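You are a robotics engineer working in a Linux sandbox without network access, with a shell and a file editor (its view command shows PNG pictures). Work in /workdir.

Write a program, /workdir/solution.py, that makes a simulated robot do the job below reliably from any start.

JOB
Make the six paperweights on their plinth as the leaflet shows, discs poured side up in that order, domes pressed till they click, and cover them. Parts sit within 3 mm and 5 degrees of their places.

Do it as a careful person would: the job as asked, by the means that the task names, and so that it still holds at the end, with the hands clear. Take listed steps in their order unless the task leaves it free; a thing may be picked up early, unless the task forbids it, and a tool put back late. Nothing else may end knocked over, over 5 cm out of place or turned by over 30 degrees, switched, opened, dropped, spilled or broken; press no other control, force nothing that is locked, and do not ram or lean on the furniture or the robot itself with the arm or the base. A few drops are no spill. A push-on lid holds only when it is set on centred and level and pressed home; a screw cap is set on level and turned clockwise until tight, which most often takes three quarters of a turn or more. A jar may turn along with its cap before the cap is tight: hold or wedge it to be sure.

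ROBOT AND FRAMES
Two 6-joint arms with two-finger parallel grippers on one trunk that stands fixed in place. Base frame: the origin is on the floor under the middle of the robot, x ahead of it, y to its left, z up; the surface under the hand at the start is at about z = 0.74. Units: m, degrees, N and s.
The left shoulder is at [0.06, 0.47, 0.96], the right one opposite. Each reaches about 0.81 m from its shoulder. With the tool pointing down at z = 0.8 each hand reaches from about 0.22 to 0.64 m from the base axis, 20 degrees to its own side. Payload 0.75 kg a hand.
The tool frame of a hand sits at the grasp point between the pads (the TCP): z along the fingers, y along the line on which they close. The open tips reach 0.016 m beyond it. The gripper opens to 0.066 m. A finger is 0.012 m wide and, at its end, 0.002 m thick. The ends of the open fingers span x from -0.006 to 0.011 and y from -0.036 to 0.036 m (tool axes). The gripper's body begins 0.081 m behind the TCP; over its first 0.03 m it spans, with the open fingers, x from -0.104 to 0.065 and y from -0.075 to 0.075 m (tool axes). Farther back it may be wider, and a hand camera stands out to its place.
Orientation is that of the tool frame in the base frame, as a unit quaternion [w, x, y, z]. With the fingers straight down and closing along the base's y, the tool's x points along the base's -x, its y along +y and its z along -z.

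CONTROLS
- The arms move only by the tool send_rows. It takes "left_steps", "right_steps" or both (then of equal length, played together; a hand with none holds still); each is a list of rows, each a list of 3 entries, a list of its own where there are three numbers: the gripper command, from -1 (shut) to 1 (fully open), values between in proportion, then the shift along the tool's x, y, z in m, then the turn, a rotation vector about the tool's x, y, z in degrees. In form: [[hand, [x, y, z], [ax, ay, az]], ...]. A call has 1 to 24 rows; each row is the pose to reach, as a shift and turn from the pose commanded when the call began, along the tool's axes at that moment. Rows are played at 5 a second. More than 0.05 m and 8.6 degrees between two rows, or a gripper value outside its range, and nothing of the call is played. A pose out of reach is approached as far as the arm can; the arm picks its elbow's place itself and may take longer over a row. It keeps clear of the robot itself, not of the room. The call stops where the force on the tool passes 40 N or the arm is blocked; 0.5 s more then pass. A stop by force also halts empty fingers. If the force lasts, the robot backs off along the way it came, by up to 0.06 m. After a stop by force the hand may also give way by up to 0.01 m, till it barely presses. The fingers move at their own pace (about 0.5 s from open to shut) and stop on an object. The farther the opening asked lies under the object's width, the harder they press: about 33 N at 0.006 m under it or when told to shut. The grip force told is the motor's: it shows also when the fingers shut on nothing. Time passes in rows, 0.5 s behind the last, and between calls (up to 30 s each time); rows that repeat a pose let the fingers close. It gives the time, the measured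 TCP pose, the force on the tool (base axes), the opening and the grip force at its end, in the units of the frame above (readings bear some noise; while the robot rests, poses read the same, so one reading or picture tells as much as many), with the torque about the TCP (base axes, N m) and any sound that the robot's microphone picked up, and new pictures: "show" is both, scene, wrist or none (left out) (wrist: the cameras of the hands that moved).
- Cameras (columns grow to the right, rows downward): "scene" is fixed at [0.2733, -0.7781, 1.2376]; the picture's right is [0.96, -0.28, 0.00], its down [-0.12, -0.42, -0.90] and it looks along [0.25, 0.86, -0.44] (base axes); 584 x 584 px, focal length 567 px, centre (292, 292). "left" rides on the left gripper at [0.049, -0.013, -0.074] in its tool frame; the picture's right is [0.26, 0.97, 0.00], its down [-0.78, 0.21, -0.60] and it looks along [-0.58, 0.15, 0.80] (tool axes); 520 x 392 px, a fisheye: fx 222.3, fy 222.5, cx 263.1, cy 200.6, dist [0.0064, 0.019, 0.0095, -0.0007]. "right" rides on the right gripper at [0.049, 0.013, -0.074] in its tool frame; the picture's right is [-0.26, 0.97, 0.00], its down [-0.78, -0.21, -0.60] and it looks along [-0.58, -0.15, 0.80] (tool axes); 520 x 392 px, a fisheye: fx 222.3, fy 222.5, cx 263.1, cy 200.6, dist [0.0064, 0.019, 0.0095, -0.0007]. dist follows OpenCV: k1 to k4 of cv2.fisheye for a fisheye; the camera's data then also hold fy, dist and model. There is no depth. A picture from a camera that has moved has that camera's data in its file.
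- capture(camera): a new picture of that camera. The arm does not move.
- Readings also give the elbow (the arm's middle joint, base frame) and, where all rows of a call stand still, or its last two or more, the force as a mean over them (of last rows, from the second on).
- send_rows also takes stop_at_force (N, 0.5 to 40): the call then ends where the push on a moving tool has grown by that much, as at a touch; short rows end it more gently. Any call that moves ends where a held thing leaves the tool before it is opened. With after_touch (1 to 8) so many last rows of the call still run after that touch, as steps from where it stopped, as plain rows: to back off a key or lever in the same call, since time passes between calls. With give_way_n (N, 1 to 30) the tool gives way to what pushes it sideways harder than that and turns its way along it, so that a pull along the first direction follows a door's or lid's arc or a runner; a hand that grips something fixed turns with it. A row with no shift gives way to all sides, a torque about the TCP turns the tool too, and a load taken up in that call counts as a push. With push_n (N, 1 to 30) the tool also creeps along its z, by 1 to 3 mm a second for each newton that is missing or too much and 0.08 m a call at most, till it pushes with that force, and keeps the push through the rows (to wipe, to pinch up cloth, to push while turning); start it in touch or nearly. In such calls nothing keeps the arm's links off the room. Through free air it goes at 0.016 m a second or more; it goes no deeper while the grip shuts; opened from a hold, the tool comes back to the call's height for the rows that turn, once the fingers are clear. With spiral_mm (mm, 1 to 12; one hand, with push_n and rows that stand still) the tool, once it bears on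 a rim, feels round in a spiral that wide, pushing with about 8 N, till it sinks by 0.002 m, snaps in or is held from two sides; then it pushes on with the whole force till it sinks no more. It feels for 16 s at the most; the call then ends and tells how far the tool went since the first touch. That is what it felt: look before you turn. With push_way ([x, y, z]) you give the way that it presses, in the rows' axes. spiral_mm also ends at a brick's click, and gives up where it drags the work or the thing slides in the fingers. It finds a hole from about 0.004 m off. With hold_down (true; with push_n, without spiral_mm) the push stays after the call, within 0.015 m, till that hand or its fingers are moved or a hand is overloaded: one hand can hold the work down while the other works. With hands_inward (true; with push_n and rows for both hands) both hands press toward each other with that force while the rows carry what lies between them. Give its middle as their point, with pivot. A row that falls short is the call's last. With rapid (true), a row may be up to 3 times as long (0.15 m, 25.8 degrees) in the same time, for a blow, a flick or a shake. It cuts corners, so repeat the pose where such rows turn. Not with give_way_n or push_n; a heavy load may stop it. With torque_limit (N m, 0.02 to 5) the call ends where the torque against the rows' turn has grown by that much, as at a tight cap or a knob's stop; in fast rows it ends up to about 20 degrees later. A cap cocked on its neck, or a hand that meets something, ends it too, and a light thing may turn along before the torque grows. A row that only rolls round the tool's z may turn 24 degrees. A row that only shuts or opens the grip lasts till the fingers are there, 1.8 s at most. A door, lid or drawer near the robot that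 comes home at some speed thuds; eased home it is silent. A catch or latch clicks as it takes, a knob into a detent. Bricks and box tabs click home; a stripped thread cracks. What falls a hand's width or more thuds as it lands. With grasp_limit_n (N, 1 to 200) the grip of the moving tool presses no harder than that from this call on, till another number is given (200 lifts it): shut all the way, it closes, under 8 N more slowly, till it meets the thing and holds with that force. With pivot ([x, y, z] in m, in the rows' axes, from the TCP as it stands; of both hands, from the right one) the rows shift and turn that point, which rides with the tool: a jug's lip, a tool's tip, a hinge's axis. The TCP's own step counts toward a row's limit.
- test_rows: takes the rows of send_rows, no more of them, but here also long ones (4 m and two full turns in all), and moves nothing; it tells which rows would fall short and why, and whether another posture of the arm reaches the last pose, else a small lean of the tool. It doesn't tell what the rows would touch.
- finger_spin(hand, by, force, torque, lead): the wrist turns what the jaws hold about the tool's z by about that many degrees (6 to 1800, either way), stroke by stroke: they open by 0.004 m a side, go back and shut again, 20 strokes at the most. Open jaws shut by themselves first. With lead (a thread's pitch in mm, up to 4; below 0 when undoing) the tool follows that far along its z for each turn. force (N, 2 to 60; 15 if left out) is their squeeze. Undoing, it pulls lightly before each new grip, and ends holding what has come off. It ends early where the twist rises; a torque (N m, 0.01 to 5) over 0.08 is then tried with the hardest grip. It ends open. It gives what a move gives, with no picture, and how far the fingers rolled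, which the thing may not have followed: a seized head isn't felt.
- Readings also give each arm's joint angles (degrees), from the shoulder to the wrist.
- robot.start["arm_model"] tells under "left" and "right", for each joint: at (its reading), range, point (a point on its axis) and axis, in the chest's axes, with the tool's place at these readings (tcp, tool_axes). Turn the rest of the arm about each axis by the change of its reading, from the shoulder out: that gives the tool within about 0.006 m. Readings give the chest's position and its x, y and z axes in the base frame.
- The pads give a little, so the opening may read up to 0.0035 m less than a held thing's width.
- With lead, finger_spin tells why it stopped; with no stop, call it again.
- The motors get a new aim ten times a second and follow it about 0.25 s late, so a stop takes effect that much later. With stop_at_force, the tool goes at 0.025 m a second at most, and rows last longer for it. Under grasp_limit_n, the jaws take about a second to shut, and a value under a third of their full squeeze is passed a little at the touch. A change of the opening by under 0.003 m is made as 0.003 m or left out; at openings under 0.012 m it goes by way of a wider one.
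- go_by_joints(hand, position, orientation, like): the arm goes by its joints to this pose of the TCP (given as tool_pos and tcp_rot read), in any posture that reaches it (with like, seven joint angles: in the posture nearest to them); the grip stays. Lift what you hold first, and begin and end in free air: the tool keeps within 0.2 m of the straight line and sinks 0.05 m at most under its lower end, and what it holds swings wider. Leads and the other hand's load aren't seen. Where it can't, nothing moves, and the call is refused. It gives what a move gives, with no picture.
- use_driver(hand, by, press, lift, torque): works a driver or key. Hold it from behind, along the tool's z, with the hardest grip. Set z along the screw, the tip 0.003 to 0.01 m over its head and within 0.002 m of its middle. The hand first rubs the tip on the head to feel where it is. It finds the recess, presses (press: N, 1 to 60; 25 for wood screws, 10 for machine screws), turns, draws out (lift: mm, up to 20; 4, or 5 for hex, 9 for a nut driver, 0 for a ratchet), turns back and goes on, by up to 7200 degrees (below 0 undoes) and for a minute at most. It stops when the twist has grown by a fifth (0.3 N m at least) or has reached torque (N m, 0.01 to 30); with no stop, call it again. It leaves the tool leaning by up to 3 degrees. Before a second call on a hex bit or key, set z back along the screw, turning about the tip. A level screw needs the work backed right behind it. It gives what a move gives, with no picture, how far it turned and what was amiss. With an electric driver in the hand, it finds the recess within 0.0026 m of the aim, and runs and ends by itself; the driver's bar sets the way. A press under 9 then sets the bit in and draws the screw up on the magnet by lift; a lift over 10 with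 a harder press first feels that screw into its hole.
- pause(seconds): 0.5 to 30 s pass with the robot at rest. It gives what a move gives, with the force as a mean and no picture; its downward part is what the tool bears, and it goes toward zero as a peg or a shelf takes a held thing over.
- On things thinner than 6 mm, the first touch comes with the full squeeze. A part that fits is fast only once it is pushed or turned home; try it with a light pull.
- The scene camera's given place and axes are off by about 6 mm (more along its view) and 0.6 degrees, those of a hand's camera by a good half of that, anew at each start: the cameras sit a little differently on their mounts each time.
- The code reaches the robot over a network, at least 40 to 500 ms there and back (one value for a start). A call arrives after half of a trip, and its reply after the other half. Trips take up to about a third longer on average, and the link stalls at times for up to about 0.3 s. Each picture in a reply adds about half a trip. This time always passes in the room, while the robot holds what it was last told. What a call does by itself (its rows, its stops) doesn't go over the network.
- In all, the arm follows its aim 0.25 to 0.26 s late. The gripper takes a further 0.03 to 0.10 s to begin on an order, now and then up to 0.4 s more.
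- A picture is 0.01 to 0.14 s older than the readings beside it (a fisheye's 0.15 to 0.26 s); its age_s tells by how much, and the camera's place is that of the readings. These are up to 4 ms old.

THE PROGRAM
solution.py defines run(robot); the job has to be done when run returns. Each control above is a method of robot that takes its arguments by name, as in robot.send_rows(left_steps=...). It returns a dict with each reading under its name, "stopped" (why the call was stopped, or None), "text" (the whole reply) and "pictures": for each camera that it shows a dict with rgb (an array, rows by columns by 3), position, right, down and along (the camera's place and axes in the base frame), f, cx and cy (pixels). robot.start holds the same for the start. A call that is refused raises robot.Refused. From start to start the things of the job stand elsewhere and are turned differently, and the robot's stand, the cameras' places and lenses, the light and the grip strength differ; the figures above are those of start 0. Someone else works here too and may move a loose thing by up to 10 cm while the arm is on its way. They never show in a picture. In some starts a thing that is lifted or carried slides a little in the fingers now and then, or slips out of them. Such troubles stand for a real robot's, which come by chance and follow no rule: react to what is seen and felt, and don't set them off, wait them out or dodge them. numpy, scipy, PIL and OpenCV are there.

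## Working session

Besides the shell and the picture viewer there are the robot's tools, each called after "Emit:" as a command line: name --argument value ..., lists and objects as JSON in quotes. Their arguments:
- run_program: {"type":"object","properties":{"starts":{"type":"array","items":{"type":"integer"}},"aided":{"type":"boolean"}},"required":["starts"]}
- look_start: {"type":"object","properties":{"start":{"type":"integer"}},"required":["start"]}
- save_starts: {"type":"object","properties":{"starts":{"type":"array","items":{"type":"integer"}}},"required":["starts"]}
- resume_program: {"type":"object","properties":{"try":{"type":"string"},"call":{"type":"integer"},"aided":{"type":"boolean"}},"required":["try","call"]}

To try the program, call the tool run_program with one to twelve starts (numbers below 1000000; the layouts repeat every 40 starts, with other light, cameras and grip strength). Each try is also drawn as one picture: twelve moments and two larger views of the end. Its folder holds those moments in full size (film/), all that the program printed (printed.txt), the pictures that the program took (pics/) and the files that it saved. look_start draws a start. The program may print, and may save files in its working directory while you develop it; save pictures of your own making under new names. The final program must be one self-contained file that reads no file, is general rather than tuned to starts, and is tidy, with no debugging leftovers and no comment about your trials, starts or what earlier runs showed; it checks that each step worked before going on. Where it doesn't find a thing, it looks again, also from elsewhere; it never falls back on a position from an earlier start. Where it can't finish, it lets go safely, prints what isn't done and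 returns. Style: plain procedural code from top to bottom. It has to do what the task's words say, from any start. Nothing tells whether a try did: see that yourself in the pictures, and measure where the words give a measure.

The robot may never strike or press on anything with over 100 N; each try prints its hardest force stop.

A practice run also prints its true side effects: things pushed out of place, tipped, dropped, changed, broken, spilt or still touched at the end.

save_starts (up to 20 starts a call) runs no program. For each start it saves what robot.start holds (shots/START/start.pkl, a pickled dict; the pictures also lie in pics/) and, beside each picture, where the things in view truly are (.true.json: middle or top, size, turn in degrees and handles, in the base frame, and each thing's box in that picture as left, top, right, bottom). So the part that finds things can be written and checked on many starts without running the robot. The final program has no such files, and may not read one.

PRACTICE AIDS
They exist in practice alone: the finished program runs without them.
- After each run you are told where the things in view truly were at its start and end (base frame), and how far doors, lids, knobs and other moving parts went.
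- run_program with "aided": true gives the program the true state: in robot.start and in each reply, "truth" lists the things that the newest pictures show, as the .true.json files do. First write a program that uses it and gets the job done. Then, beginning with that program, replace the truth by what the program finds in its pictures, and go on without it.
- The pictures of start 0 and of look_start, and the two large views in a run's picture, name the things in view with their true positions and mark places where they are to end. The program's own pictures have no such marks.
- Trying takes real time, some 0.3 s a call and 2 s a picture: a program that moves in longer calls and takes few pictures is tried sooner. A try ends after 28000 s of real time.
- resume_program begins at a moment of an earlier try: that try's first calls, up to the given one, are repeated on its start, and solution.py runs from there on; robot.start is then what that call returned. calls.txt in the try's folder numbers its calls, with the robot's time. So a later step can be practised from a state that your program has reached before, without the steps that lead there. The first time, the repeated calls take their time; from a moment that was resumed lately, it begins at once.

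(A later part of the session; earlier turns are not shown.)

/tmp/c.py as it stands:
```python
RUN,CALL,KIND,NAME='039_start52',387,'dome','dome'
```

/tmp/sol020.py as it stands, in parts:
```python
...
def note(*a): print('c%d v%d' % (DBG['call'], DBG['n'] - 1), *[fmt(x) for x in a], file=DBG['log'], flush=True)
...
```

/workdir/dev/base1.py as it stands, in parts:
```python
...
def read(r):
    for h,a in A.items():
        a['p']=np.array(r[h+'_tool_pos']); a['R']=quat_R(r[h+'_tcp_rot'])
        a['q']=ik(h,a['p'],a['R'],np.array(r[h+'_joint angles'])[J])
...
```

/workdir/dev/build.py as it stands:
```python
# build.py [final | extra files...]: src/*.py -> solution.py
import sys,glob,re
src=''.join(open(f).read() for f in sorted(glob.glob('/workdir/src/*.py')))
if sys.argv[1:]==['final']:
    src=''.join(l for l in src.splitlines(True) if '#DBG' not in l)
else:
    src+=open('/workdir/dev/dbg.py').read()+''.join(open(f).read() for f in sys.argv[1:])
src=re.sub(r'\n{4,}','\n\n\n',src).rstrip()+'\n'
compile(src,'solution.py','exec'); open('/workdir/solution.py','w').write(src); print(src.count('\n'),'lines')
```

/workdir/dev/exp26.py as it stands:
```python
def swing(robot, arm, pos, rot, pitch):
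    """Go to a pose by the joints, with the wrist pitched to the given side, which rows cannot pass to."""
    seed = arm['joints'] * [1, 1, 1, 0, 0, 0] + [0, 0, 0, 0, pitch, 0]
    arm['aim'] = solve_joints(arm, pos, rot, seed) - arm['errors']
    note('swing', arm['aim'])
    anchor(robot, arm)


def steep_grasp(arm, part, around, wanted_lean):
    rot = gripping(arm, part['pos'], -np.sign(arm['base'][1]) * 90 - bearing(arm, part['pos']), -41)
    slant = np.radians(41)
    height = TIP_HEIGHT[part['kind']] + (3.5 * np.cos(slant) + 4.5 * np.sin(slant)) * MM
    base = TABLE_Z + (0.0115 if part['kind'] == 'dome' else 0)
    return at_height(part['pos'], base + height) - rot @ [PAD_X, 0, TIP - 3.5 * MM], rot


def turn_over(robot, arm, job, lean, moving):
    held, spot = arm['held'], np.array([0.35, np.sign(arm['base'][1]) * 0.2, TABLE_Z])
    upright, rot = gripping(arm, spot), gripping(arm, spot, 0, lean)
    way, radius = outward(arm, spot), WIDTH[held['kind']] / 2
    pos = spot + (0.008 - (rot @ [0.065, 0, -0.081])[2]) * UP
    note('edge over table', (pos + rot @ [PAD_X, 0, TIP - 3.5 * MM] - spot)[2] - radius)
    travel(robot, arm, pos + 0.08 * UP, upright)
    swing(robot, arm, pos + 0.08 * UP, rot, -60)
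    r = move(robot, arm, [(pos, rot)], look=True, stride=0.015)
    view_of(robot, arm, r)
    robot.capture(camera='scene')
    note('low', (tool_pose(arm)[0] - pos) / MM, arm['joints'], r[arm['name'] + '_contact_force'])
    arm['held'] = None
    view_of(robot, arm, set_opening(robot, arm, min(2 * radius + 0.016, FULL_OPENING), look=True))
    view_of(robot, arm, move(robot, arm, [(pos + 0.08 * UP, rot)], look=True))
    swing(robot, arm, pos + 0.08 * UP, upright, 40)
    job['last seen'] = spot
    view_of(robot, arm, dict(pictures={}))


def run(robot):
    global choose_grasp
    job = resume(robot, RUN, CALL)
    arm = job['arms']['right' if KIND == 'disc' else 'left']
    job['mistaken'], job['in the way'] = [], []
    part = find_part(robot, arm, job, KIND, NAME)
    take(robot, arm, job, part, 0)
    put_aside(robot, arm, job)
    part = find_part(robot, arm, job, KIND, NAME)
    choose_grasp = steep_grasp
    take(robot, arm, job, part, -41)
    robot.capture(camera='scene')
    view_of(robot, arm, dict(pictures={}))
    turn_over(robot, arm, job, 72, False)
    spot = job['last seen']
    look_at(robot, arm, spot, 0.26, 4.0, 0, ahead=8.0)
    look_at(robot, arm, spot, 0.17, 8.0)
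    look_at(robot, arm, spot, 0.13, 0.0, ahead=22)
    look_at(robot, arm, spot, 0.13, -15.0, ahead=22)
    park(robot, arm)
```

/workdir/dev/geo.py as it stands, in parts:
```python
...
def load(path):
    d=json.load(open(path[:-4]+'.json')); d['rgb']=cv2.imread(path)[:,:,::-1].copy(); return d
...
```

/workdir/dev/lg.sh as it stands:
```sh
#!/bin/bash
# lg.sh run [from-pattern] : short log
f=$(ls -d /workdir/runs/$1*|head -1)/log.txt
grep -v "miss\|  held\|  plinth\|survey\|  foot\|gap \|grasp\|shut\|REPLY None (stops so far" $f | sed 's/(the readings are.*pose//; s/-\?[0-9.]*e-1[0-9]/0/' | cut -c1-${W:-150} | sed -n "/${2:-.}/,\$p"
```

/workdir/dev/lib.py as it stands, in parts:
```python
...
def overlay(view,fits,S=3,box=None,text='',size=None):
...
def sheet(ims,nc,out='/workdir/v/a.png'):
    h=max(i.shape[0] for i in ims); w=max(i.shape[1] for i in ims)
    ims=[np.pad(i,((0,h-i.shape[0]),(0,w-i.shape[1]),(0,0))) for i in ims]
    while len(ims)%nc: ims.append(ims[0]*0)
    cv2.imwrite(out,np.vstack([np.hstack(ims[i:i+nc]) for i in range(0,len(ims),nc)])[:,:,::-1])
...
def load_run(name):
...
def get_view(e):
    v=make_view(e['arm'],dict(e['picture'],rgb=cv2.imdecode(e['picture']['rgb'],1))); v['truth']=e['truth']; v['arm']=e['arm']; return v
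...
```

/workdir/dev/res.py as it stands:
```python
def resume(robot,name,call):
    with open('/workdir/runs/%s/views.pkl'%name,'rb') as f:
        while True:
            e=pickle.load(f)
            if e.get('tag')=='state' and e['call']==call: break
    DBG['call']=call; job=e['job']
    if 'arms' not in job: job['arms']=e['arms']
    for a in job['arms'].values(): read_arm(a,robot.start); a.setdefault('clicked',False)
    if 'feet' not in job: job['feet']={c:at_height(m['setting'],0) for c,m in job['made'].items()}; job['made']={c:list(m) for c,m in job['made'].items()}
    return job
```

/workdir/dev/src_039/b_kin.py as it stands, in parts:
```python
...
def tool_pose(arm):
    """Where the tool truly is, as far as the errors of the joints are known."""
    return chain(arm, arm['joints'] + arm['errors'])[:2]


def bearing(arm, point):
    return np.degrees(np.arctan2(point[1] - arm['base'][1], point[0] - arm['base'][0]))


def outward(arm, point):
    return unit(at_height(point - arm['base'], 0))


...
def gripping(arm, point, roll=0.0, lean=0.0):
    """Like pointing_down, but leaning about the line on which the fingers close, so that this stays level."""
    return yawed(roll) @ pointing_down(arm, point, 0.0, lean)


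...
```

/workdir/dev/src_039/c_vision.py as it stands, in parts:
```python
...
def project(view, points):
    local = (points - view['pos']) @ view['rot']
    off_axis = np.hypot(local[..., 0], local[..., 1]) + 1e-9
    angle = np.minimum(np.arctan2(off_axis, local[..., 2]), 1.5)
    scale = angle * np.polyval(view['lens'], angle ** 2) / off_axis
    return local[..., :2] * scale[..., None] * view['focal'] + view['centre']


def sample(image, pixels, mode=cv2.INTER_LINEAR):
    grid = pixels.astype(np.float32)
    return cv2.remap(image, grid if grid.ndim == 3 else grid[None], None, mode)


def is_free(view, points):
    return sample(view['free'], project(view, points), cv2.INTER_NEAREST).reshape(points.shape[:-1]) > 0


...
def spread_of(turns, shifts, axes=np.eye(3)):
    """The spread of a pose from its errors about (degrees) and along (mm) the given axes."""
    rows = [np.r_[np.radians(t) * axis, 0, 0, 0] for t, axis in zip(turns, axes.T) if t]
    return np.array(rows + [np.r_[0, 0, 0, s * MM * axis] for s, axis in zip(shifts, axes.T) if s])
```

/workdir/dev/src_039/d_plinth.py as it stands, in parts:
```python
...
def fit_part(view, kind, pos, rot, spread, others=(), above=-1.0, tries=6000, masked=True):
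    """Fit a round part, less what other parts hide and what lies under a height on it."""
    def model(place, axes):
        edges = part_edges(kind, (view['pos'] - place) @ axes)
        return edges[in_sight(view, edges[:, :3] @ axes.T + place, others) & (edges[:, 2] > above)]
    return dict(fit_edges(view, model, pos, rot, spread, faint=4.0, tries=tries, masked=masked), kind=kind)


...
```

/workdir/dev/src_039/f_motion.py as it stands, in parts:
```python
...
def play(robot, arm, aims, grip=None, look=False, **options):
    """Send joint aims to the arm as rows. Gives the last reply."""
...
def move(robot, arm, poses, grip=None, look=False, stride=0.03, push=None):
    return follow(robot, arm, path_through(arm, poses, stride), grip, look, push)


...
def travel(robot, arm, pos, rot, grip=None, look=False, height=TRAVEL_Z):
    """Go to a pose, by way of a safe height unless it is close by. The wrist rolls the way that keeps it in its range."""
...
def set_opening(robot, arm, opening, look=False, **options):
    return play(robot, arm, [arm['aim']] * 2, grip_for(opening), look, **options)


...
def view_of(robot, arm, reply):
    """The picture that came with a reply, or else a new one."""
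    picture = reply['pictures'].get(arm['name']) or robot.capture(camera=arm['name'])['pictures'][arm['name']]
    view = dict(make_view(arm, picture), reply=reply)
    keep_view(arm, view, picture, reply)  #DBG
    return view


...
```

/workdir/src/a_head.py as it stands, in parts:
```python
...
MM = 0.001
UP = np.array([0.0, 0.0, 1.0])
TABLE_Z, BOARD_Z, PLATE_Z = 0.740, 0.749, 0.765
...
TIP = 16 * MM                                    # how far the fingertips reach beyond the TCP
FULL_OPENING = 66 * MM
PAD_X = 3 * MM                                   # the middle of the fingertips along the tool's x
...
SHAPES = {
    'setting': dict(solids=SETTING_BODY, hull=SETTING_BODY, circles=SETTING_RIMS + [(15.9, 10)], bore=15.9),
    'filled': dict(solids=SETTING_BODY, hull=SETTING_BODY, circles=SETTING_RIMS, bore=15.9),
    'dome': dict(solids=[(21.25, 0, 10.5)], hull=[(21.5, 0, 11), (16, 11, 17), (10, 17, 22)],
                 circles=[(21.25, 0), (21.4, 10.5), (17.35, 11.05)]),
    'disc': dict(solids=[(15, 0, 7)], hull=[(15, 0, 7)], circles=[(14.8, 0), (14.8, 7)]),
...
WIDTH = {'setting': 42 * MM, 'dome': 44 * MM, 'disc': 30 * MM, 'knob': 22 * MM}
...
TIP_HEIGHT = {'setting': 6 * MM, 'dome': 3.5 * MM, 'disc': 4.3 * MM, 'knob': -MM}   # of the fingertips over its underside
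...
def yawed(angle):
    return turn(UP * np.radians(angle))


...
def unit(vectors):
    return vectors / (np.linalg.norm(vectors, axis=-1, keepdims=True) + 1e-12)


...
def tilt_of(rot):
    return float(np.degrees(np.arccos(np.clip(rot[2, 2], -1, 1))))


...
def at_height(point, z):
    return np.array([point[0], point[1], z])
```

```bash
cd /workdir && W=200 bash dev/lg.sh 042; ls runs/042*/pics | grep scene; cat > dev/shw.py <<'E'
# shw.py run first count : wrist views, cropped
exec(open('/workdir/dev/lib.py').read())
V,K=load_run(sys.argv[1]); ns=[n for n in sorted(V) if n>=int(sys.argv[2])][:int(sys.argv[3])]
sheet([overlay(get_view(V[n]),[k.get('fit') for k in K if k['n']==n and k['tag']=='hover'],S=1,box=(140,20,400,260),text=n) for n in ns],6)
E
python3 dev/shw.py 042 3 18
```

```text
c388 v-1 ANCHOR left [-0.02 -0.05 -0.01 0.10 -0.22 -0.00]
c391 v1 hover dome 0.427 110 [-2.80 0.13 5.26] [644.2 383.6 754.2] tilt 0.306 (0 4.0)
c401 v3 hover dome 0.602 96 [-0.27 1.98 -9.48] [322.4 319.3 745.9] tilt 1.1 (-58.1 -20.3)
c404 v4 edge over table 0.0161
c405 v4 swing [43.0 19.7 150.8 1.21 -63.5 0.09]
c405 v4 ANCHOR left [0.16 3.28 43.9 0.43 -118.5 -0.09]
c407 v5 low [2.33 -4.10 2.73] [43.0 41.9 144.7 0.98 -80.6 0.30] (-2.8 1.3 8.1)
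c409 v7 swing [43.0 17.3 105.9 1.22 55.8 0.09]
c409 v7 ANCHOR left [0.29 -0.92 -43.1 0.51 119.0 0.10]
457_scene.json
457_scene.png
462_scene.json
462_scene.png
```

View /workdir/v/a.png

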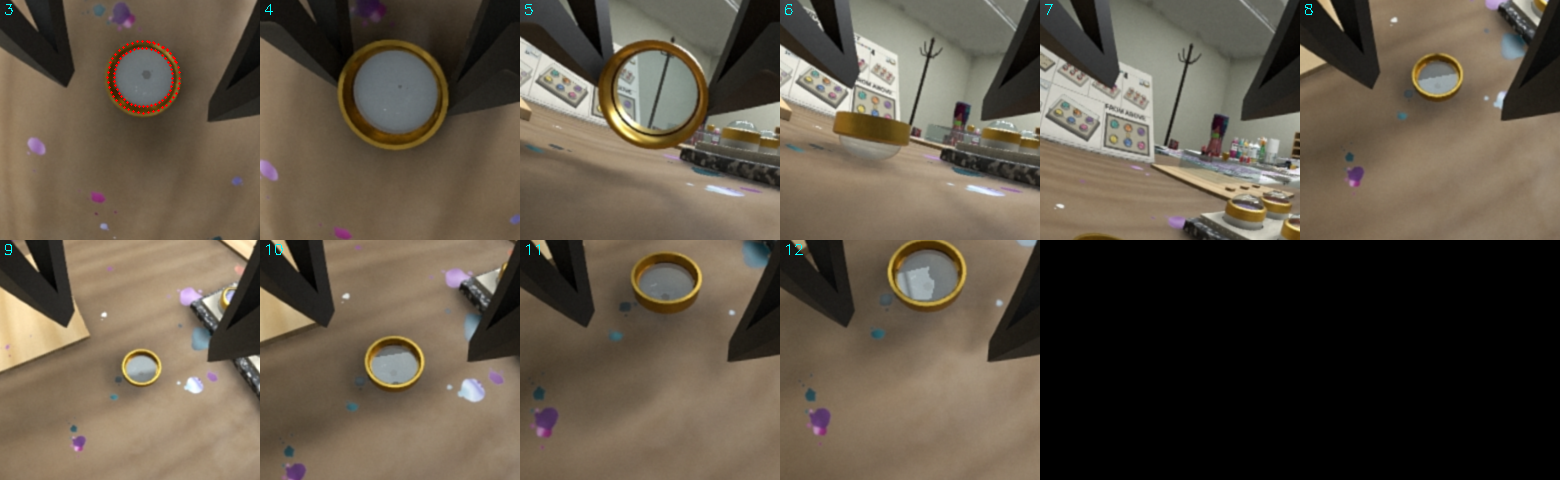

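```bash
cd /workdir && python3 - <<'E'
import cv2,numpy as np
a=[cv2.resize(cv2.imread(f'runs/042_start52/pics/{n}_scene.png')[130:400,0:300],None,fx=2.6,fy=2.6,interpolation=cv2.INTER_CUBIC) for n in (457,462)]
cv2.imwrite('v/a.png',np.hstack(a))
E
```

```text
(no output)
```

View /workdir/v/a.png

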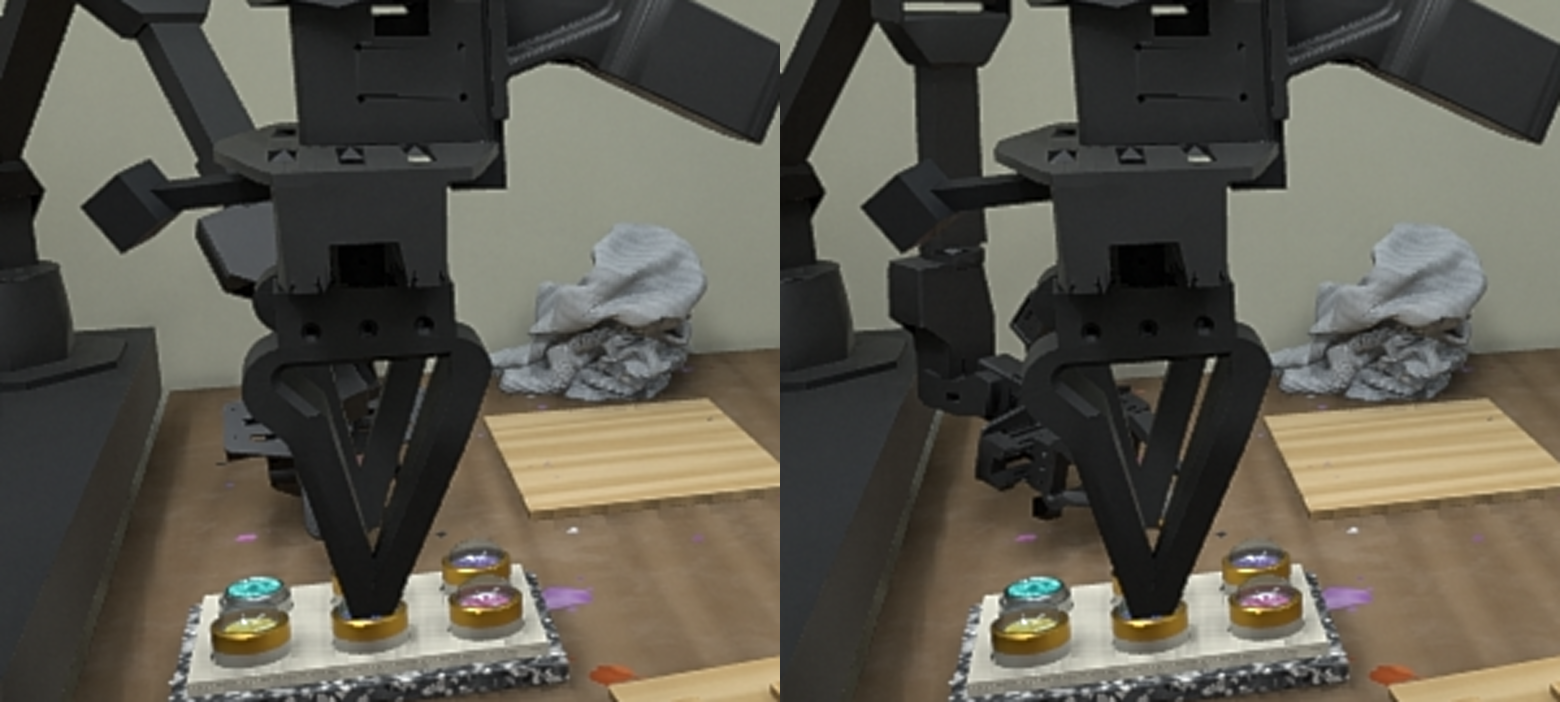

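```bash
cd /workdir && python3 - <<'E'
s=open('dev/exp26.py').read()
a=s.index("def steep_grasp"); b=s.index("def run(robot)")
s=s[:a]+'''LEANS = {'dome': (-46, 62), 'setting': (-44, 62), 'disc': (-42, 58)}

def steep_grasp(arm, part, around, wanted_lean):
    lean = LEANS[part['kind']][0]
    rot = gripping(arm, part['pos'], -np.sign(arm['base'][1]) * 90 - bearing(arm, part['pos']), lean)
    slant = np.radians(-lean)
    height = TIP_HEIGHT[part['kind']] + (3.5 * np.cos(slant) + 4.5 * np.sin(slant)) * MM
    base = TABLE_Z + (0.0115 if part['kind'] == 'dome' else 0)
    return at_height(part['pos'], base + height) - rot @ [PAD_X, 0, TIP - 3.5 * MM], rot


def turn_over(robot, arm, job, lean, moving):
    held, spot = arm['held'], np.array([0.35, np.sign(arm['base'][1]) * 0.2, TABLE_Z])
    upright, rot = gripping(arm, spot), gripping(arm, spot, 0, LEANS[held['kind']][1])
    way, radius = outward(arm, spot), WIDTH[held['kind']] / 2
    pos = spot + radius * UP - rot @ [PAD_X, 0, TIP - 3.5 * MM]
    travel(robot, arm, pos + 0.08 * UP, upright)
    swing(robot, arm, pos + 0.08 * UP, rot, -60)
    r = move(robot, arm, [(pos + 0.006 * UP, rot)], look=True, stride=0.015)
    view_of(robot, arm, r)
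    note('low', (tool_pose(arm)[0] - pos) / MM, arm['joints'], r[arm['name'] + '_contact_force'])
    r = play(robot, arm, [arm['aim']] * 3, grasp_limit_n=5)
    for d, z in ((12, 3), (25, 5), (40, 7)):
        r = move(robot, arm, [(pos - z * MM * UP - d * MM * way, rot)], stride=0.005, push=-way, look=True)
        view_of(robot, arm, r)
        note('roll', (tool_pose(arm)[0] - pos) @ yawed(bearing(arm, spot)) / MM, arm['opening'] / MM, r[arm['name'] + '_contact_force'])
    arm['held'] = None
    view_of(robot, arm, set_opening(robot, arm, min(2 * radius + 0.016, FULL_OPENING), look=True, grasp_limit_n=200))
    view_of(robot, arm, move(robot, arm, [(pos + 0.08 * UP - 0.04 * way, rot)], look=True))
    swing(robot, arm, pos + 0.08 * UP, upright, 40)
    job['last seen'] = spot - 0.05 * way
    view_of(robot, arm, dict(pictures={}))


'''+s[b:].replace("    robot.capture(camera='scene')\n","")
open('dev/exp27.py','w').write(s)
E
python3 dev/build.py dev/res.py /tmp/c.py dev/exp27.py
```

```text
1713 lines
```

Emit:
resume_program --try "039_start52" --call 387

```text
start 52: the program ran to its end; ended at 902 s after 41 calls; force stops 0; side effects: none; picture: runs/043_start52/film.png
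truly, at the start (base frame, m): slate plinth middle [0.485, 0.099, 0.752], turned 177.0 degrees; metal setting middle [0.472, 0.318, 0.758], turned -164.0 degrees; teal poured disc middle [0.505, -0.279, 0.759], turned -85.0 degrees; metal setting middle [0.503, 0.252, 0.758], turned -90.0 degrees; orange poured disc middle [0.563, -0.274, 0.759], turned -85.0 degrees; metal setting middle [0.575, 0.324, 0.758], turned -90.0 degrees; purple poured disc middle [0.494, -0.155, 0.759], turned -85.0 degrees; metal setting middle [0.575, 0.252, 0.758], turned -90.0 degrees; yellow poured disc middle [0.557, -0.212, 0.759], turned -85.0 degrees; metal setting middle [0.647, 0.324, 0.758], turned -90.0 degrees; blue poured disc middle [0.552, -0.15, 0.759], turned -85.0 degrees; metal setting middle [0.671, 0.209, 0.756], turned 108.0 degrees; pink poured disc middle [0.5, -0.217, 0.759], turned -85.0 degrees; clear cover middle [0.666, -0.267, 0.784], turned 90.0 degrees; glass dome middle [0.503, 0.468, 0.76], turned -90.0 degrees; glass dome middle [0.503, 0.396, 0.76], turned -90.0 degrees
truly, at the end (base frame, m): slate plinth middle [0.337, -0.002, 0.752], turned 179.0 degrees; metal setting middle [0.402, -0.038, 0.77], turned 158.0 degrees; teal poured disc middle [0.272, 0.031, 0.775], turned -41.0 degrees; metal setting middle [0.336, -0.037, 0.77], turned -127.0 degrees; metal setting middle [0.271, -0.035, 0.77], turned -146.0 degrees; purple poured disc middle [0.404, 0.028, 0.775], turned -68.0 degrees; metal setting middle [0.404, 0.028, 0.77], turned -122.0 degrees; yellow poured disc middle [0.271, -0.035, 0.775], turned -50.0 degrees; metal setting middle [0.271, 0.031, 0.77], turned -141.0 degrees; blue poured disc middle [0.336, -0.036, 0.775],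 turned -61.0 degrees; pink poured disc middle [0.402, -0.039, 0.775], turned -62.0 degrees; clear cover middle [0.675, -0.267, 0.784], turned 90.0 degrees; glass dome middle [0.402, -0.038, 0.784], turned -150.0 degrees; glass dome middle [0.336, -0.037, 0.784], turned -139.0 degrees; glass dome middle [0.404, 0.028, 0.784], turned -141.0 degrees; glass dome middle [0.271, -0.035, 0.784], turned 146.0 degrees
```

```bash
cd /workdir && W=200 bash dev/lg.sh 043; python3 dev/shw.py 043 3 18
```

```text
c388 v-1 ANCHOR left [-0.02 0.00 -0.01 0.00 0.19 0.00]
c391 v1 hover dome 0.398 94 [-0.20 -0.90 6.48] [647.4 382.8 753.5] tilt 19.5 (0 6.0)
c392 v2 hover dome 0.451 113 [-2.82 0.93 7.34] [644.6 383.7 760.8] tilt 0.124 (0.383 19.3)
c393 v3 hover dome 0.437 111 [-0.43 -0.29 0.07] [644.2 383.4 760.9] tilt 0.31 (0 4.0)
c405 v5 closer dome [324.4 318.8 751.4] 0.548 0.397
c406 v6 hover dome 0.62 97 [1.61 4.43 -6.19] [326.0 323.3 745.3] tilt 24.4 (-58.4 -22.1)
c407 v7 hover dome 0.583 108 [-0.09 1.63 0.62] [325.9 324.9 745.9] tilt 33.1 (-59.3 -21.5)
c408 v8 hover dome 0.553 109 [0.01 0.37 -0.44] [325.9 325.3 745.4] tilt 33.6 (-59.6 -21.4)
c412 v9 swing [43.0 15.0 150.4 1.21 -48.3 0.09]
c412 v9 ANCHOR left [0.06 -1.04 40.7 -0.39 -100.4 0.50]
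c414 v10 low [2.63 -2.12 9.63] [43.0 35.3 146.5 1.41 -65.8 -0.12] (-2.4 0.9 7.8)
c416 v11 roll [-9.19 0.39 -1.62] 43.2 (2.0 -2.7 2.4)
c417 v12 roll [-22.3 0.31 -4.27] 43.2 (4.1 -5.7 2.8)
c418 v13 roll [-38.3 0.13 -6.94] 43.2 (3.9 -1.8 -2.9)
c420 v15 swing [43.0 17.4 109.2 1.22 52.5 0.09]
c420 v15 ANCHOR left [-0.27 5.58 -48.0 -0.31 106.1 0.31]
```

View /workdir/v/a.png

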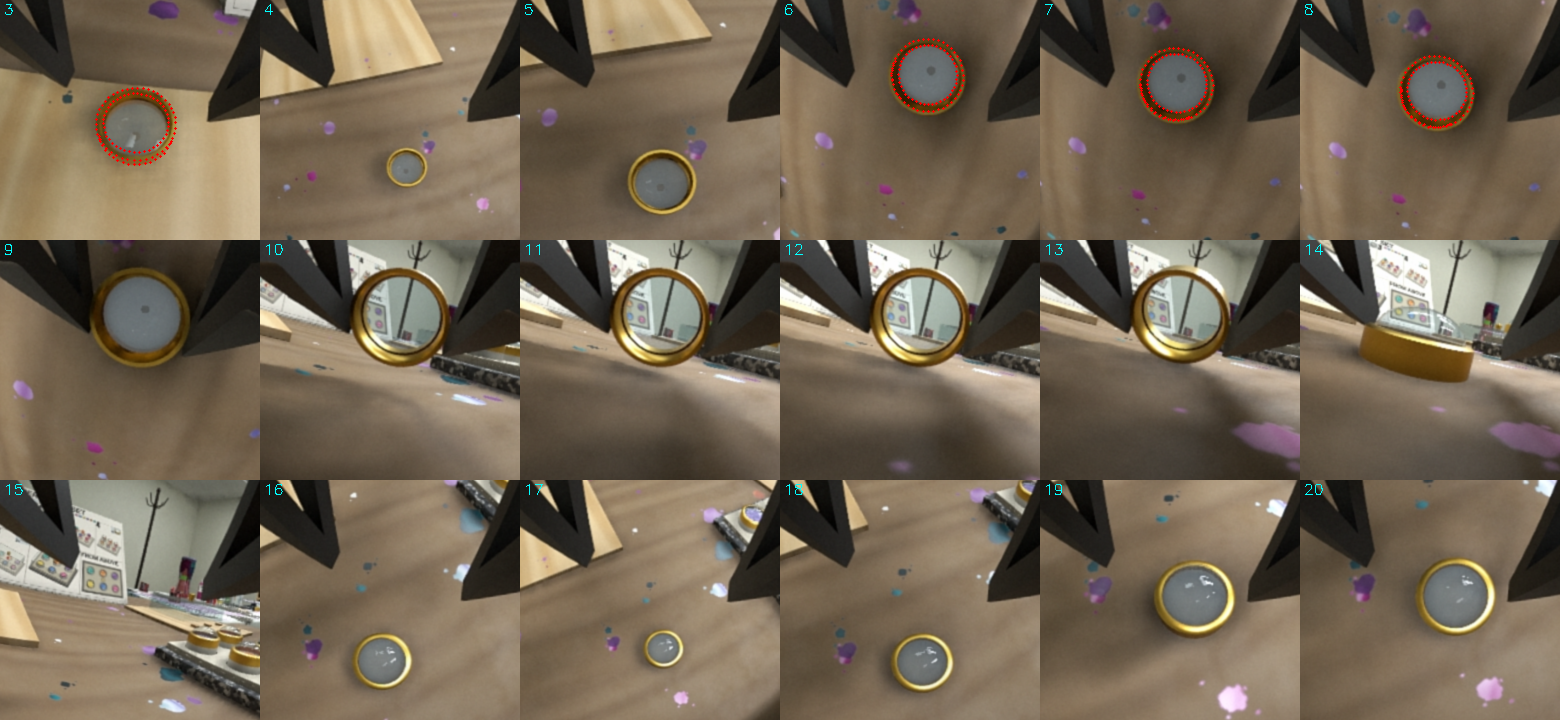

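```bash
cd /workdir
sed -i 's/((12, 3), (25, 5), (40, 7))/((15, 4), (30, 7), (45, 9))/' dev/exp27.py; echo "RUN,CALL,KIND,NAME='039_start52',32,'setting','setting'" > /tmp/c.py; python3 dev/build.py dev/res.py /tmp/c.py dev/exp27.py
```

```text
1713 lines
```

Emit:
resume_program --try "039_start52" --call 32

```text
start 52: the program ran to its end; ended at 163 s after 33 calls; force stops 0; side effects: none; picture: runs/044_start52/film.png
truly, at the start (base frame, m): slate plinth middle [0.485, 0.099, 0.752], turned 177.0 degrees; metal setting middle [0.472, 0.318, 0.758], turned -164.0 degrees; teal poured disc middle [0.505, -0.279, 0.759], turned -85.0 degrees; metal setting middle [0.503, 0.252, 0.758], turned -90.0 degrees; orange poured disc middle [0.563, -0.274, 0.759], turned -85.0 degrees; metal setting middle [0.575, 0.324, 0.758], turned -90.0 degrees; purple poured disc middle [0.494, -0.155, 0.759], turned -85.0 degrees; metal setting middle [0.575, 0.252, 0.758], turned -90.0 degrees; yellow poured disc middle [0.557, -0.212, 0.759], turned -85.0 degrees; metal setting middle [0.647, 0.324, 0.758], turned -90.0 degrees; blue poured disc middle [0.552, -0.15, 0.759], turned -85.0 degrees; metal setting middle [0.671, 0.209, 0.756], turned 108.0 degrees; pink poured disc middle [0.5, -0.217, 0.759], turned -85.0 degrees; clear cover middle [0.666, -0.267, 0.784], turned 90.0 degrees; glass dome middle [0.503, 0.468, 0.76], turned -90.0 degrees; glass dome middle [0.503, 0.396, 0.76], turned -90.0 degrees
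truly, at the end (base frame, m): slate plinth middle [0.337, -0.003, 0.752], turned 179.0 degrees; metal setting middle [0.316, 0.221, 0.749], turned -140.0 degrees; teal poured disc middle [0.505, -0.279, 0.759], turned -85.0 degrees; metal setting middle [0.503, 0.252, 0.758], turned -90.0 degrees; orange poured disc middle [0.563, -0.274, 0.759], turned -85.0 degrees; metal setting middle [0.575, 0.324, 0.758], turned -90.0 degrees; purple poured disc middle [0.494, -0.155, 0.759], turned -85.0 degrees; metal setting middle [0.575, 0.252, 0.758], turned -90.0 degrees; yellow poured disc middle [0.557, -0.212, 0.759], turned -85.0 degrees; metal setting middle [0.647, 0.324, 0.758], turned -90.0 degrees; blue poured disc middle [0.552, -0.15, 0.759], turned -85.0 degrees; metal setting middle [0.671, 0.209, 0.756], turned 108.0 degrees; pink poured disc middle [0.5, -0.217, 0.759], turned -85.0 degrees; clear cover middle [0.666, -0.267, 0.784], turned 90.0 degrees; glass dome middle [0.503, 0.468, 0.76], turned -90.0 degrees; glass dome middle [0.503, 0.396, 0.76], turned -90.0 degrees
```

```bash
cd /workdir && W=200 bash dev/lg.sh 044; python3 dev/shw.py 044 3 18; cp v/a.png v/b.png; echo "RUN,CALL,KIND,NAME='039_start52',157,'disc','pink'" > /tmp/c.py; python3 dev/build.py dev/res.py /tmp/c.py dev/exp27.py
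```

```text
c34 v1 hover setting 0.582 188 [-3.39 -3.62 9.07] [469.6 322.5 749.1] tilt 0.494 (0 -0)
c44 v3 hover setting 0.488 201 [-0.81 3.32 4.02] [317.9 320.6 740.1] tilt 2.1 (-57.7 -21.8)
c49 v4 swing [43.0 15.2 150.4 1.21 -48.6 0.09]
c49 v4 ANCHOR left [-0.00 -0.71 40.6 0.19 -100.2 -0.30]
c51 v5 low [4.10 -1.03 8.81] [42.4 35.6 146.3 0.62 -65.7 0.13] (-1.2 3.0 6.6)
c53 v6 roll [-12.0 0.25 -2.02] 41.5 (2.4 -2.6 6.2)
c54 v7 roll [-27.5 0.54 -5.49] 40.9 (4.3 -4.8 4.8)
c55 v8 roll [-35.6 0.52 -5.90] 40.9 (4.4 -5.1 3.2)
c57 v10 swing [43.0 17.5 109.3 1.22 52.3 0.09]
c57 v10 ANCHOR left [-0.40 5.12 -46.8 -1.30 105.6 0.59]
1713 lines
```

Emit:
resume_program --try "039_start52" --call 157

```text
start 52: the program ran to its end; ended at 432 s after 33 calls; force stops 0; side effects: none; picture: runs/045_start52/film.png
truly, at the start (base frame, m): slate plinth middle [0.485, 0.099, 0.752], turned 177.0 degrees; metal setting middle [0.472, 0.318, 0.758], turned -164.0 degrees; teal poured disc middle [0.505, -0.279, 0.759], turned -85.0 degrees; metal setting middle [0.503, 0.252, 0.758], turned -90.0 degrees; orange poured disc middle [0.563, -0.274, 0.759], turned -85.0 degrees; metal setting middle [0.575, 0.324, 0.758], turned -90.0 degrees; purple poured disc middle [0.494, -0.155, 0.759], turned -85.0 degrees; metal setting middle [0.575, 0.252, 0.758], turned -90.0 degrees; yellow poured disc middle [0.557, -0.212, 0.759], turned -85.0 degrees; metal setting middle [0.647, 0.324, 0.758], turned -90.0 degrees; blue poured disc middle [0.552, -0.15, 0.759], turned -85.0 degrees; metal setting middle [0.671, 0.209, 0.756], turned 108.0 degrees; pink poured disc middle [0.5, -0.217, 0.759], turned -85.0 degrees; clear cover middle [0.666, -0.267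, 0.784], turned 90.0 degrees; glass dome middle [0.503, 0.468, 0.76], turned -90.0 degrees; glass dome middle [0.503, 0.396, 0.76], turned -90.0 degrees
truly, at the end (base frame, m): slate plinth middle [0.336, -0.001, 0.752], turned 179.0 degrees; metal setting middle [0.402, -0.035, 0.77], turned 162.0 degrees; teal poured disc middle [0.505, -0.279, 0.759], turned -85.0 degrees; metal setting middle [0.334, -0.033, 0.77], turned -125.0 degrees; orange poured disc middle [0.563, -0.274, 0.759], turned -85.0 degrees; metal setting middle [0.269, -0.033, 0.77], turned -142.0 degrees; purple poured disc middle [0.494, -0.155, 0.759], turned -85.0 degrees; metal setting middle [0.527, 0.179, 0.749], turned -99.0 degrees; yellow poured disc middle [0.557, -0.212, 0.759], turned -85.0 degrees; metal setting middle [0.271, 0.031, 0.77], turned -141.0 degrees; blue poured disc middle [0.552, -0.15, 0.759], turned -85.0 degrees; metal setting middle [0.688, 0.126, 0.749], turned 106.0 degrees; pink poured disc middle [0.335, -0.223, 0.743], turned 35.0 degrees; clear cover middle [0.666, -0.267, 0.784], turned 90.0 degrees; glass dome middle [0.503, 0.468, 0.76], turned -90.0 degrees; glass dome middle [0.503, 0.396, 0.76], turned -90.0 degrees
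```

```bash
cd /workdir && W=200 bash dev/lg.sh 045; python3 dev/shw.py 045 3 18; python3 -c "
import cv2,numpy as np
cv2.imwrite('v/a.png',np.vstack([cv2.imread('v/b.png'),cv2.imread('v/a.png')]))"
```

```text
c159 v1 hover pink 0.758 50 [-0.39 0.01 2.67] [492.6 -218.2 753.5] tilt 0.361 (0 -0)
c170 v3 hover pink 0.85 50 [1.05 0.95 -0.97] [322.4 -321.6 739.4] tilt 0.121 (58.9 -20.2)
c174 v4 swing [43.0 14.2 148.2 0.19 -42.3 1.75]
c174 v4 ANCHOR right [0.15 -3.09 39.7 -0.09 -93.0 -0.17]
c176 v5 low [2.52 1.73 9.63] [42.9 33.9 144.9 0.29 -59.5 1.90] (-2.8 -1.7 8.4)
c178 v6 roll [-10.8 -0.58 0.51] 28.7 (1.6 2.1 1.9)
c179 v7 roll [-27.6 -0.05 -4.94] 28.7 (2.6 3.9 1.7)
c180 v8 roll [-39.5 -0.06 -5.71] 28.7 (5.0 5.0 5.3)
c182 v10 swing [43.0 18.3 108.7 0.18 51.1 1.76]
c182 v10 ANCHOR right [-0.11 8.02 -47.0 -0.08 98.5 0.22]
```

View /workdir/v/a.png

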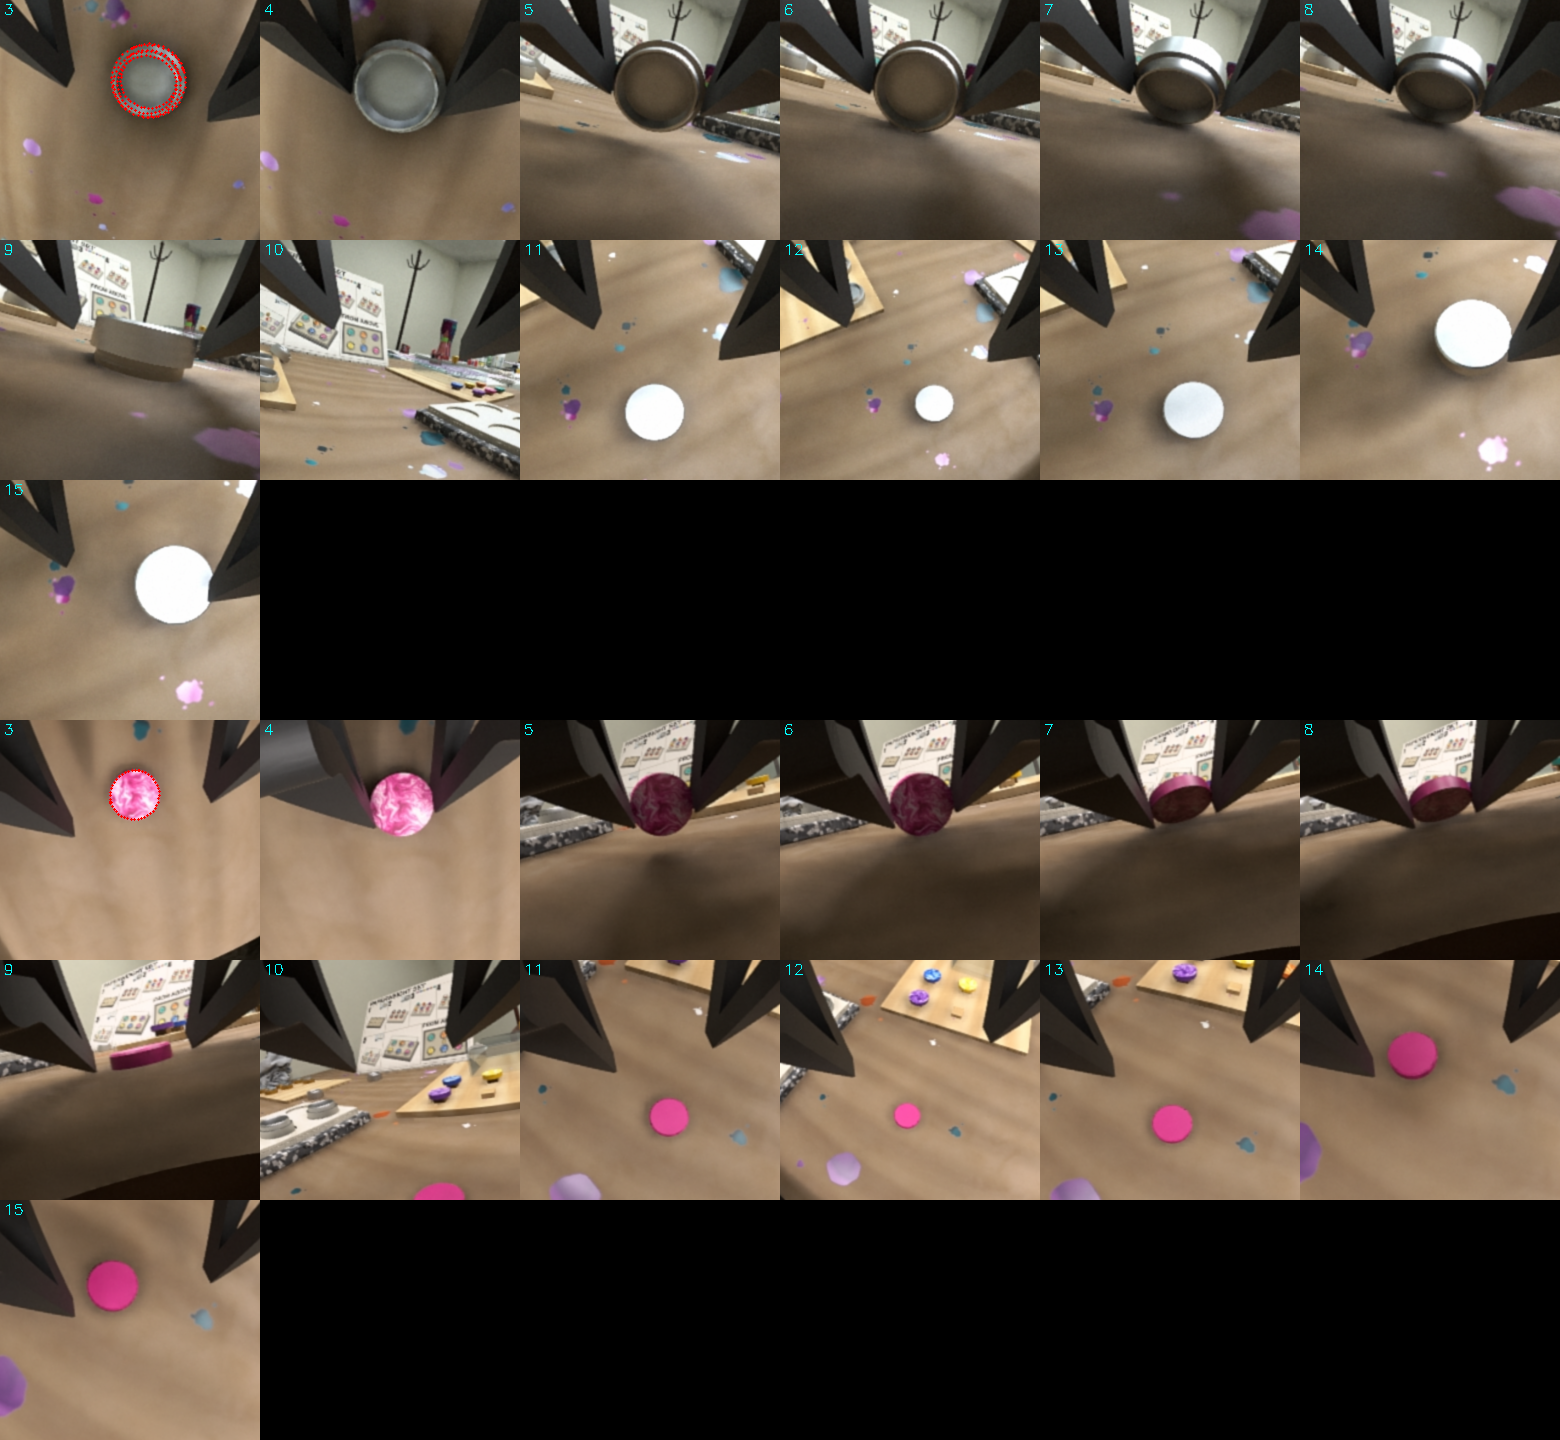

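```bash
cd /workdir
cat > dev/an_flip.py <<'E'
exec(open('/workdir/dev/lib.py').read())
SHAPES['upturned dome']=dict(solids=[(21.6,0,10.5)],circles=[(21.6,0),(21.6,10.5),(19.2,10.5),(19.2,1.5),(17.35,0)],bore=19.2)
def pattern(view,fit,radius,z):
    xy=np.stack(np.meshgrid(*[np.arange(-20,21,1.5)]*2),-1).reshape(-1,2); xy=xy[np.hypot(*xy.T)<radius]
    pts=np.c_[xy,np.full(len(xy),z)]*MM@fit['rot'].T+fit['pos']; k=is_free(view,pts)
    c=sample(view['image'],project(view,pts))[0][k]; xy=xy[k]
    A=np.c_[np.ones(len(xy)),xy,xy**2,xy.prod(1)]
    r=c-A@np.linalg.lstsq(A,c,rcond=None)[0]
    return 100*np.abs(r).mean(0).max()/c.mean()
if __name__=='__main__':
  out=[]
  for d in sorted(glob.glob('/workdir/runs/03[2389]_*')+glob.glob('/workdir/runs/04*')+glob.glob('/workdir/runs/027_start11')):
    name=os.path.basename(d); V,K=load_run(name+'/'[:0]) if 0 else (None,None)
    V={};K=[]
    with open(d+'/views.pkl','rb') as f:
        while True:
            try: e=pickle.load(f)
            except Exception: break
            if 'tag' in e: K.append(e)
            else: V[e['n']]=e
    for k in K:
        if k['tag'] in('hover','placed'):
            f=k.get('fit') or k['fits'][0]
            if not f['name'] or f['kind']=='knob' or (f['kind']!='disc' and k['tag']=='placed'): continue
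            v=get_view(V[k['n']])
            if f['kind']=='disc': x=(pattern(v,f,12,7),)
            elif f['kind']=='setting': x=(pattern(v,f,17,15),)
            else:
                u=fit_part(v,'upturned dome',f['pos'],f['rot'],np.vstack([spread_of([8,8,0],[2,2,2]),np.r_[0,0,0,6*MM*unit(f['pos']-v['pos'])]]),tries=20000)
                x=(u['quality'],tilt_of(u['rot']),u['pos'][2]*1000,f['pos'][2]*1000)
            out.append((name,k['n'],f['kind'],k['tag'],f['quality'],*x))
  pickle.dump(out,open('/tmp/flip.pkl','wb'))
E
time python3 dev/an_flip.py; python3 - <<'E'
import pickle,numpy as np
o=pickle.load(open('/tmp/flip.pkl','rb'))
for kind in ('setting','disc'):
    r=[x for x in o if x[2]==kind]
    print(kind,len(r),np.percentile([x[5] for x in r],[0,10,50,90,100]).round(2))
    for x in sorted(r,key=lambda x:x[5])[:14]: print('   ',x[0],x[1],x[3],*['%.2f'%y for y in x[4:]])
r=[x for x in o if x[2]=='dome']
for x in sorted(r,key=lambda x:x[4]-x[5])[:62]: print('   ',x[0],x[1],'%.2f'%(x[5]-x[4]),*['%.2f'%y for y in x[4:]])
E
```

```text
setting 272 [ 2.39  5.72  7.21  9.33 18.32]
    033_start47 82 hover 0.32 2.39
    033_start15 60 hover 0.35 2.57
    033_start15 57 hover 0.34 2.59
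    033_start15 112 hover 0.32 2.64
    033_start47 67 hover 0.31 2.72
    033_start47 64 hover 0.32 2.77
    033_start47 85 hover 0.32 2.88
    033_start15 115 hover 0.33 2.95
    039_start54 31 hover 0.54 4.64
    033_start19 37 hover 0.49 4.75
    033_start15 28 hover 0.47 4.86
    033_start47 21 hover 0.55 5.04
    039_start53 15 hover 0.58 5.19
    039_start57 30 hover 0.48 5.28
disc 510 [ 1.34 10.96 15.23 20.34 25.34]
    027_start11 74 placed 0.82 1.34
    027_start11 71 hover 0.72 1.37
    027_start11 68 hover 0.72 1.37
    027_start11 69 hover 0.72 1.57
    027_start11 67 hover 0.73 1.61
    033_start47 157 hover 0.74 7.52
    039_start54 109 hover 0.45 7.92
    039_start54 86 hover 0.47 8.45
    039_start50 61 hover 0.64 8.57
    033_start16 62 hover 0.66 8.72
    039_start54 113 hover 0.43 8.77
    039_start54 114 hover 0.39 8.88
    033_start16 73 hover 0.77 9.05
    038_start15 66 hover 0.73 9.08
    039_start52 175 0.17 0.45 0.62 0.73 791.13 784.84
    039_start52 234 0.15 0.40 0.55 1.51 752.13 748.24
    039_start52 236 0.13 0.42 0.55 0.42 751.63 743.20
    039_start52 217 0.13 0.43 0.55 0.93 751.81 743.36
    039_start52 219 0.12 0.42 0.54 0.60 751.72 743.34
    040_start52 2 0.10 0.43 0.53 0.98 760.51 748.16
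    043_start52 1 0.09 0.40 0.49 1.29 760.13 753.47
    039_start52 129 0.09 0.51 0.61 2.24 751.57 752.38
    040_start52 3 0.09 0.41 0.50 1.43 760.50 752.79
    039_start52 157 0.08 0.51 0.59 1.64 751.76 741.89
    040_start52 6 0.08 0.56 0.64 0.96 752.35 741.61
    040_start52 4 0.08 0.45 0.53 0.82 760.71 753.86
    041_start52 1 0.07 0.43 0.50 1.87 760.81 754.25
    042_start52 1 0.07 0.43 0.50 1.87 760.81 754.25
    039_start52 148 0.07 0.51 0.58 2.59 752.50 742.15
    039_start52 139 0.07 0.51 0.58 2.37 752.27 742.33
    039_start52 120 0.07 0.47 0.54 0.51 760.10 760.72
    039_start52 200 0.06 0.50 0.57 2.23 751.85 742.15
    039_start52 209 0.06 0.52 0.58 1.87 752.22 742.34
    039_start52 185 0.06 0.51 0.57 2.10 752.01 742.42
    043_start52 3 0.05 0.44 0.49 2.24 760.60 760.88
    039_start52 174 0.05 0.55 0.60 2.17 791.28 783.85
    039_start52 168 0.05 0.52 0.57 2.52 751.83 752.48
    039_start52 192 0.05 0.50 0.55 1.74 752.11 742.34
    040_start52 1 0.05 0.47 0.51 1.65 760.58 754.16
    039_start52 233 0.04 0.55 0.59 1.87 751.53 743.55
    039_start52 235 0.03 0.55 0.57 1.29 752.17 744.61
    039_start52 121 0.03 0.47 0.50 1.47 760.45 761.27
    041_start52 3 0.02 0.65 0.67 0.77 752.47 752.71
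    039_start52 119 0.02 0.49 0.51 1.35 760.33 754.09
    043_start52 2 0.02 0.45 0.47 0.58 760.41 760.81
    039_start52 216 0.01 0.56 0.57 1.04 751.83 744.38
    039_start54 130 -0.08 0.49 0.41 3.70 736.65 740.09
    032_start3 100 -0.11 0.53 0.42 19.19 740.17 746.01
    033_start14 90 -0.11 0.55 0.44 6.50 736.08 740.27
    039_start48 110 -0.11 0.52 0.40 6.08 744.64 749.14
    039_start54 131 -0.12 0.56 0.44 5.86 736.46 738.72
    039_start51 94 -0.12 0.60 0.48 9.19 746.67 749.10
    032_start11 98 -0.13 0.56 0.43 9.48 747.56 749.63
    033_start46 89 -0.13 0.57 0.43 6.53 749.51 749.14
    039_start54 137 -0.14 0.57 0.43 5.65 744.46 748.58
    033_start46 88 -0.14 0.54 0.40 10.83 747.74 749.36
    042_start52 3 -0.14 0.60 0.46 3.62 752.93 745.90
    039_start48 105 -0.14 0.55 0.41 7.01 743.62 748.69
    032_start3 99 -0.15 0.56 0.41 16.88 749.84 743.97
    038_start47 96 -0.15 0.53 0.38 5.39 748.71 748.50
    039_start49 87 -0.15 0.60 0.45 5.82 745.21 749.60
    032_start2 99 -0.16 0.63 0.47 12.58 746.06 746.19
    039_start52 100 -0.16 0.60 0.44 8.23 746.44 749.06
    038_start15 88 -0.16 0.60 0.44 4.78 749.58 749.49
    039_start54 142 -0.16 0.58 0.42 4.21 746.59 746.57
    033_start46 83 -0.16 0.60 0.43 5.82 748.53 749.25
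    039_start52 218 -0.17 0.56 0.40 25.02 744.67 744.18
    038_start45 90 -0.17 0.56 0.40 6.28 744.25 748.94
    032_start0 95 -0.17 0.57 0.40 4.32 749.75 749.81
    038_start40 83 -0.17 0.57 0.40 5.49 749.10 749.68
    033_start4 96 -0.17 0.59 0.42 5.26 750.52 750.30
    033_start14 95 -0.17 0.58 0.41 6.99 743.80 749.03
    039_start53 100 -0.17 0.55 0.38 1.81 750.80 751.10
    038_start15 82 -0.17 0.57 0.40 21.45 747.72 749.28
    039_start48 99 -0.17 0.59 0.42 5.21 744.09 748.65
    043_start52 8 -0.17 0.55 0.38 20.41 742.33 745.43
real	0m34.783s
user	0m53.405s
sys	0m2.655s
```

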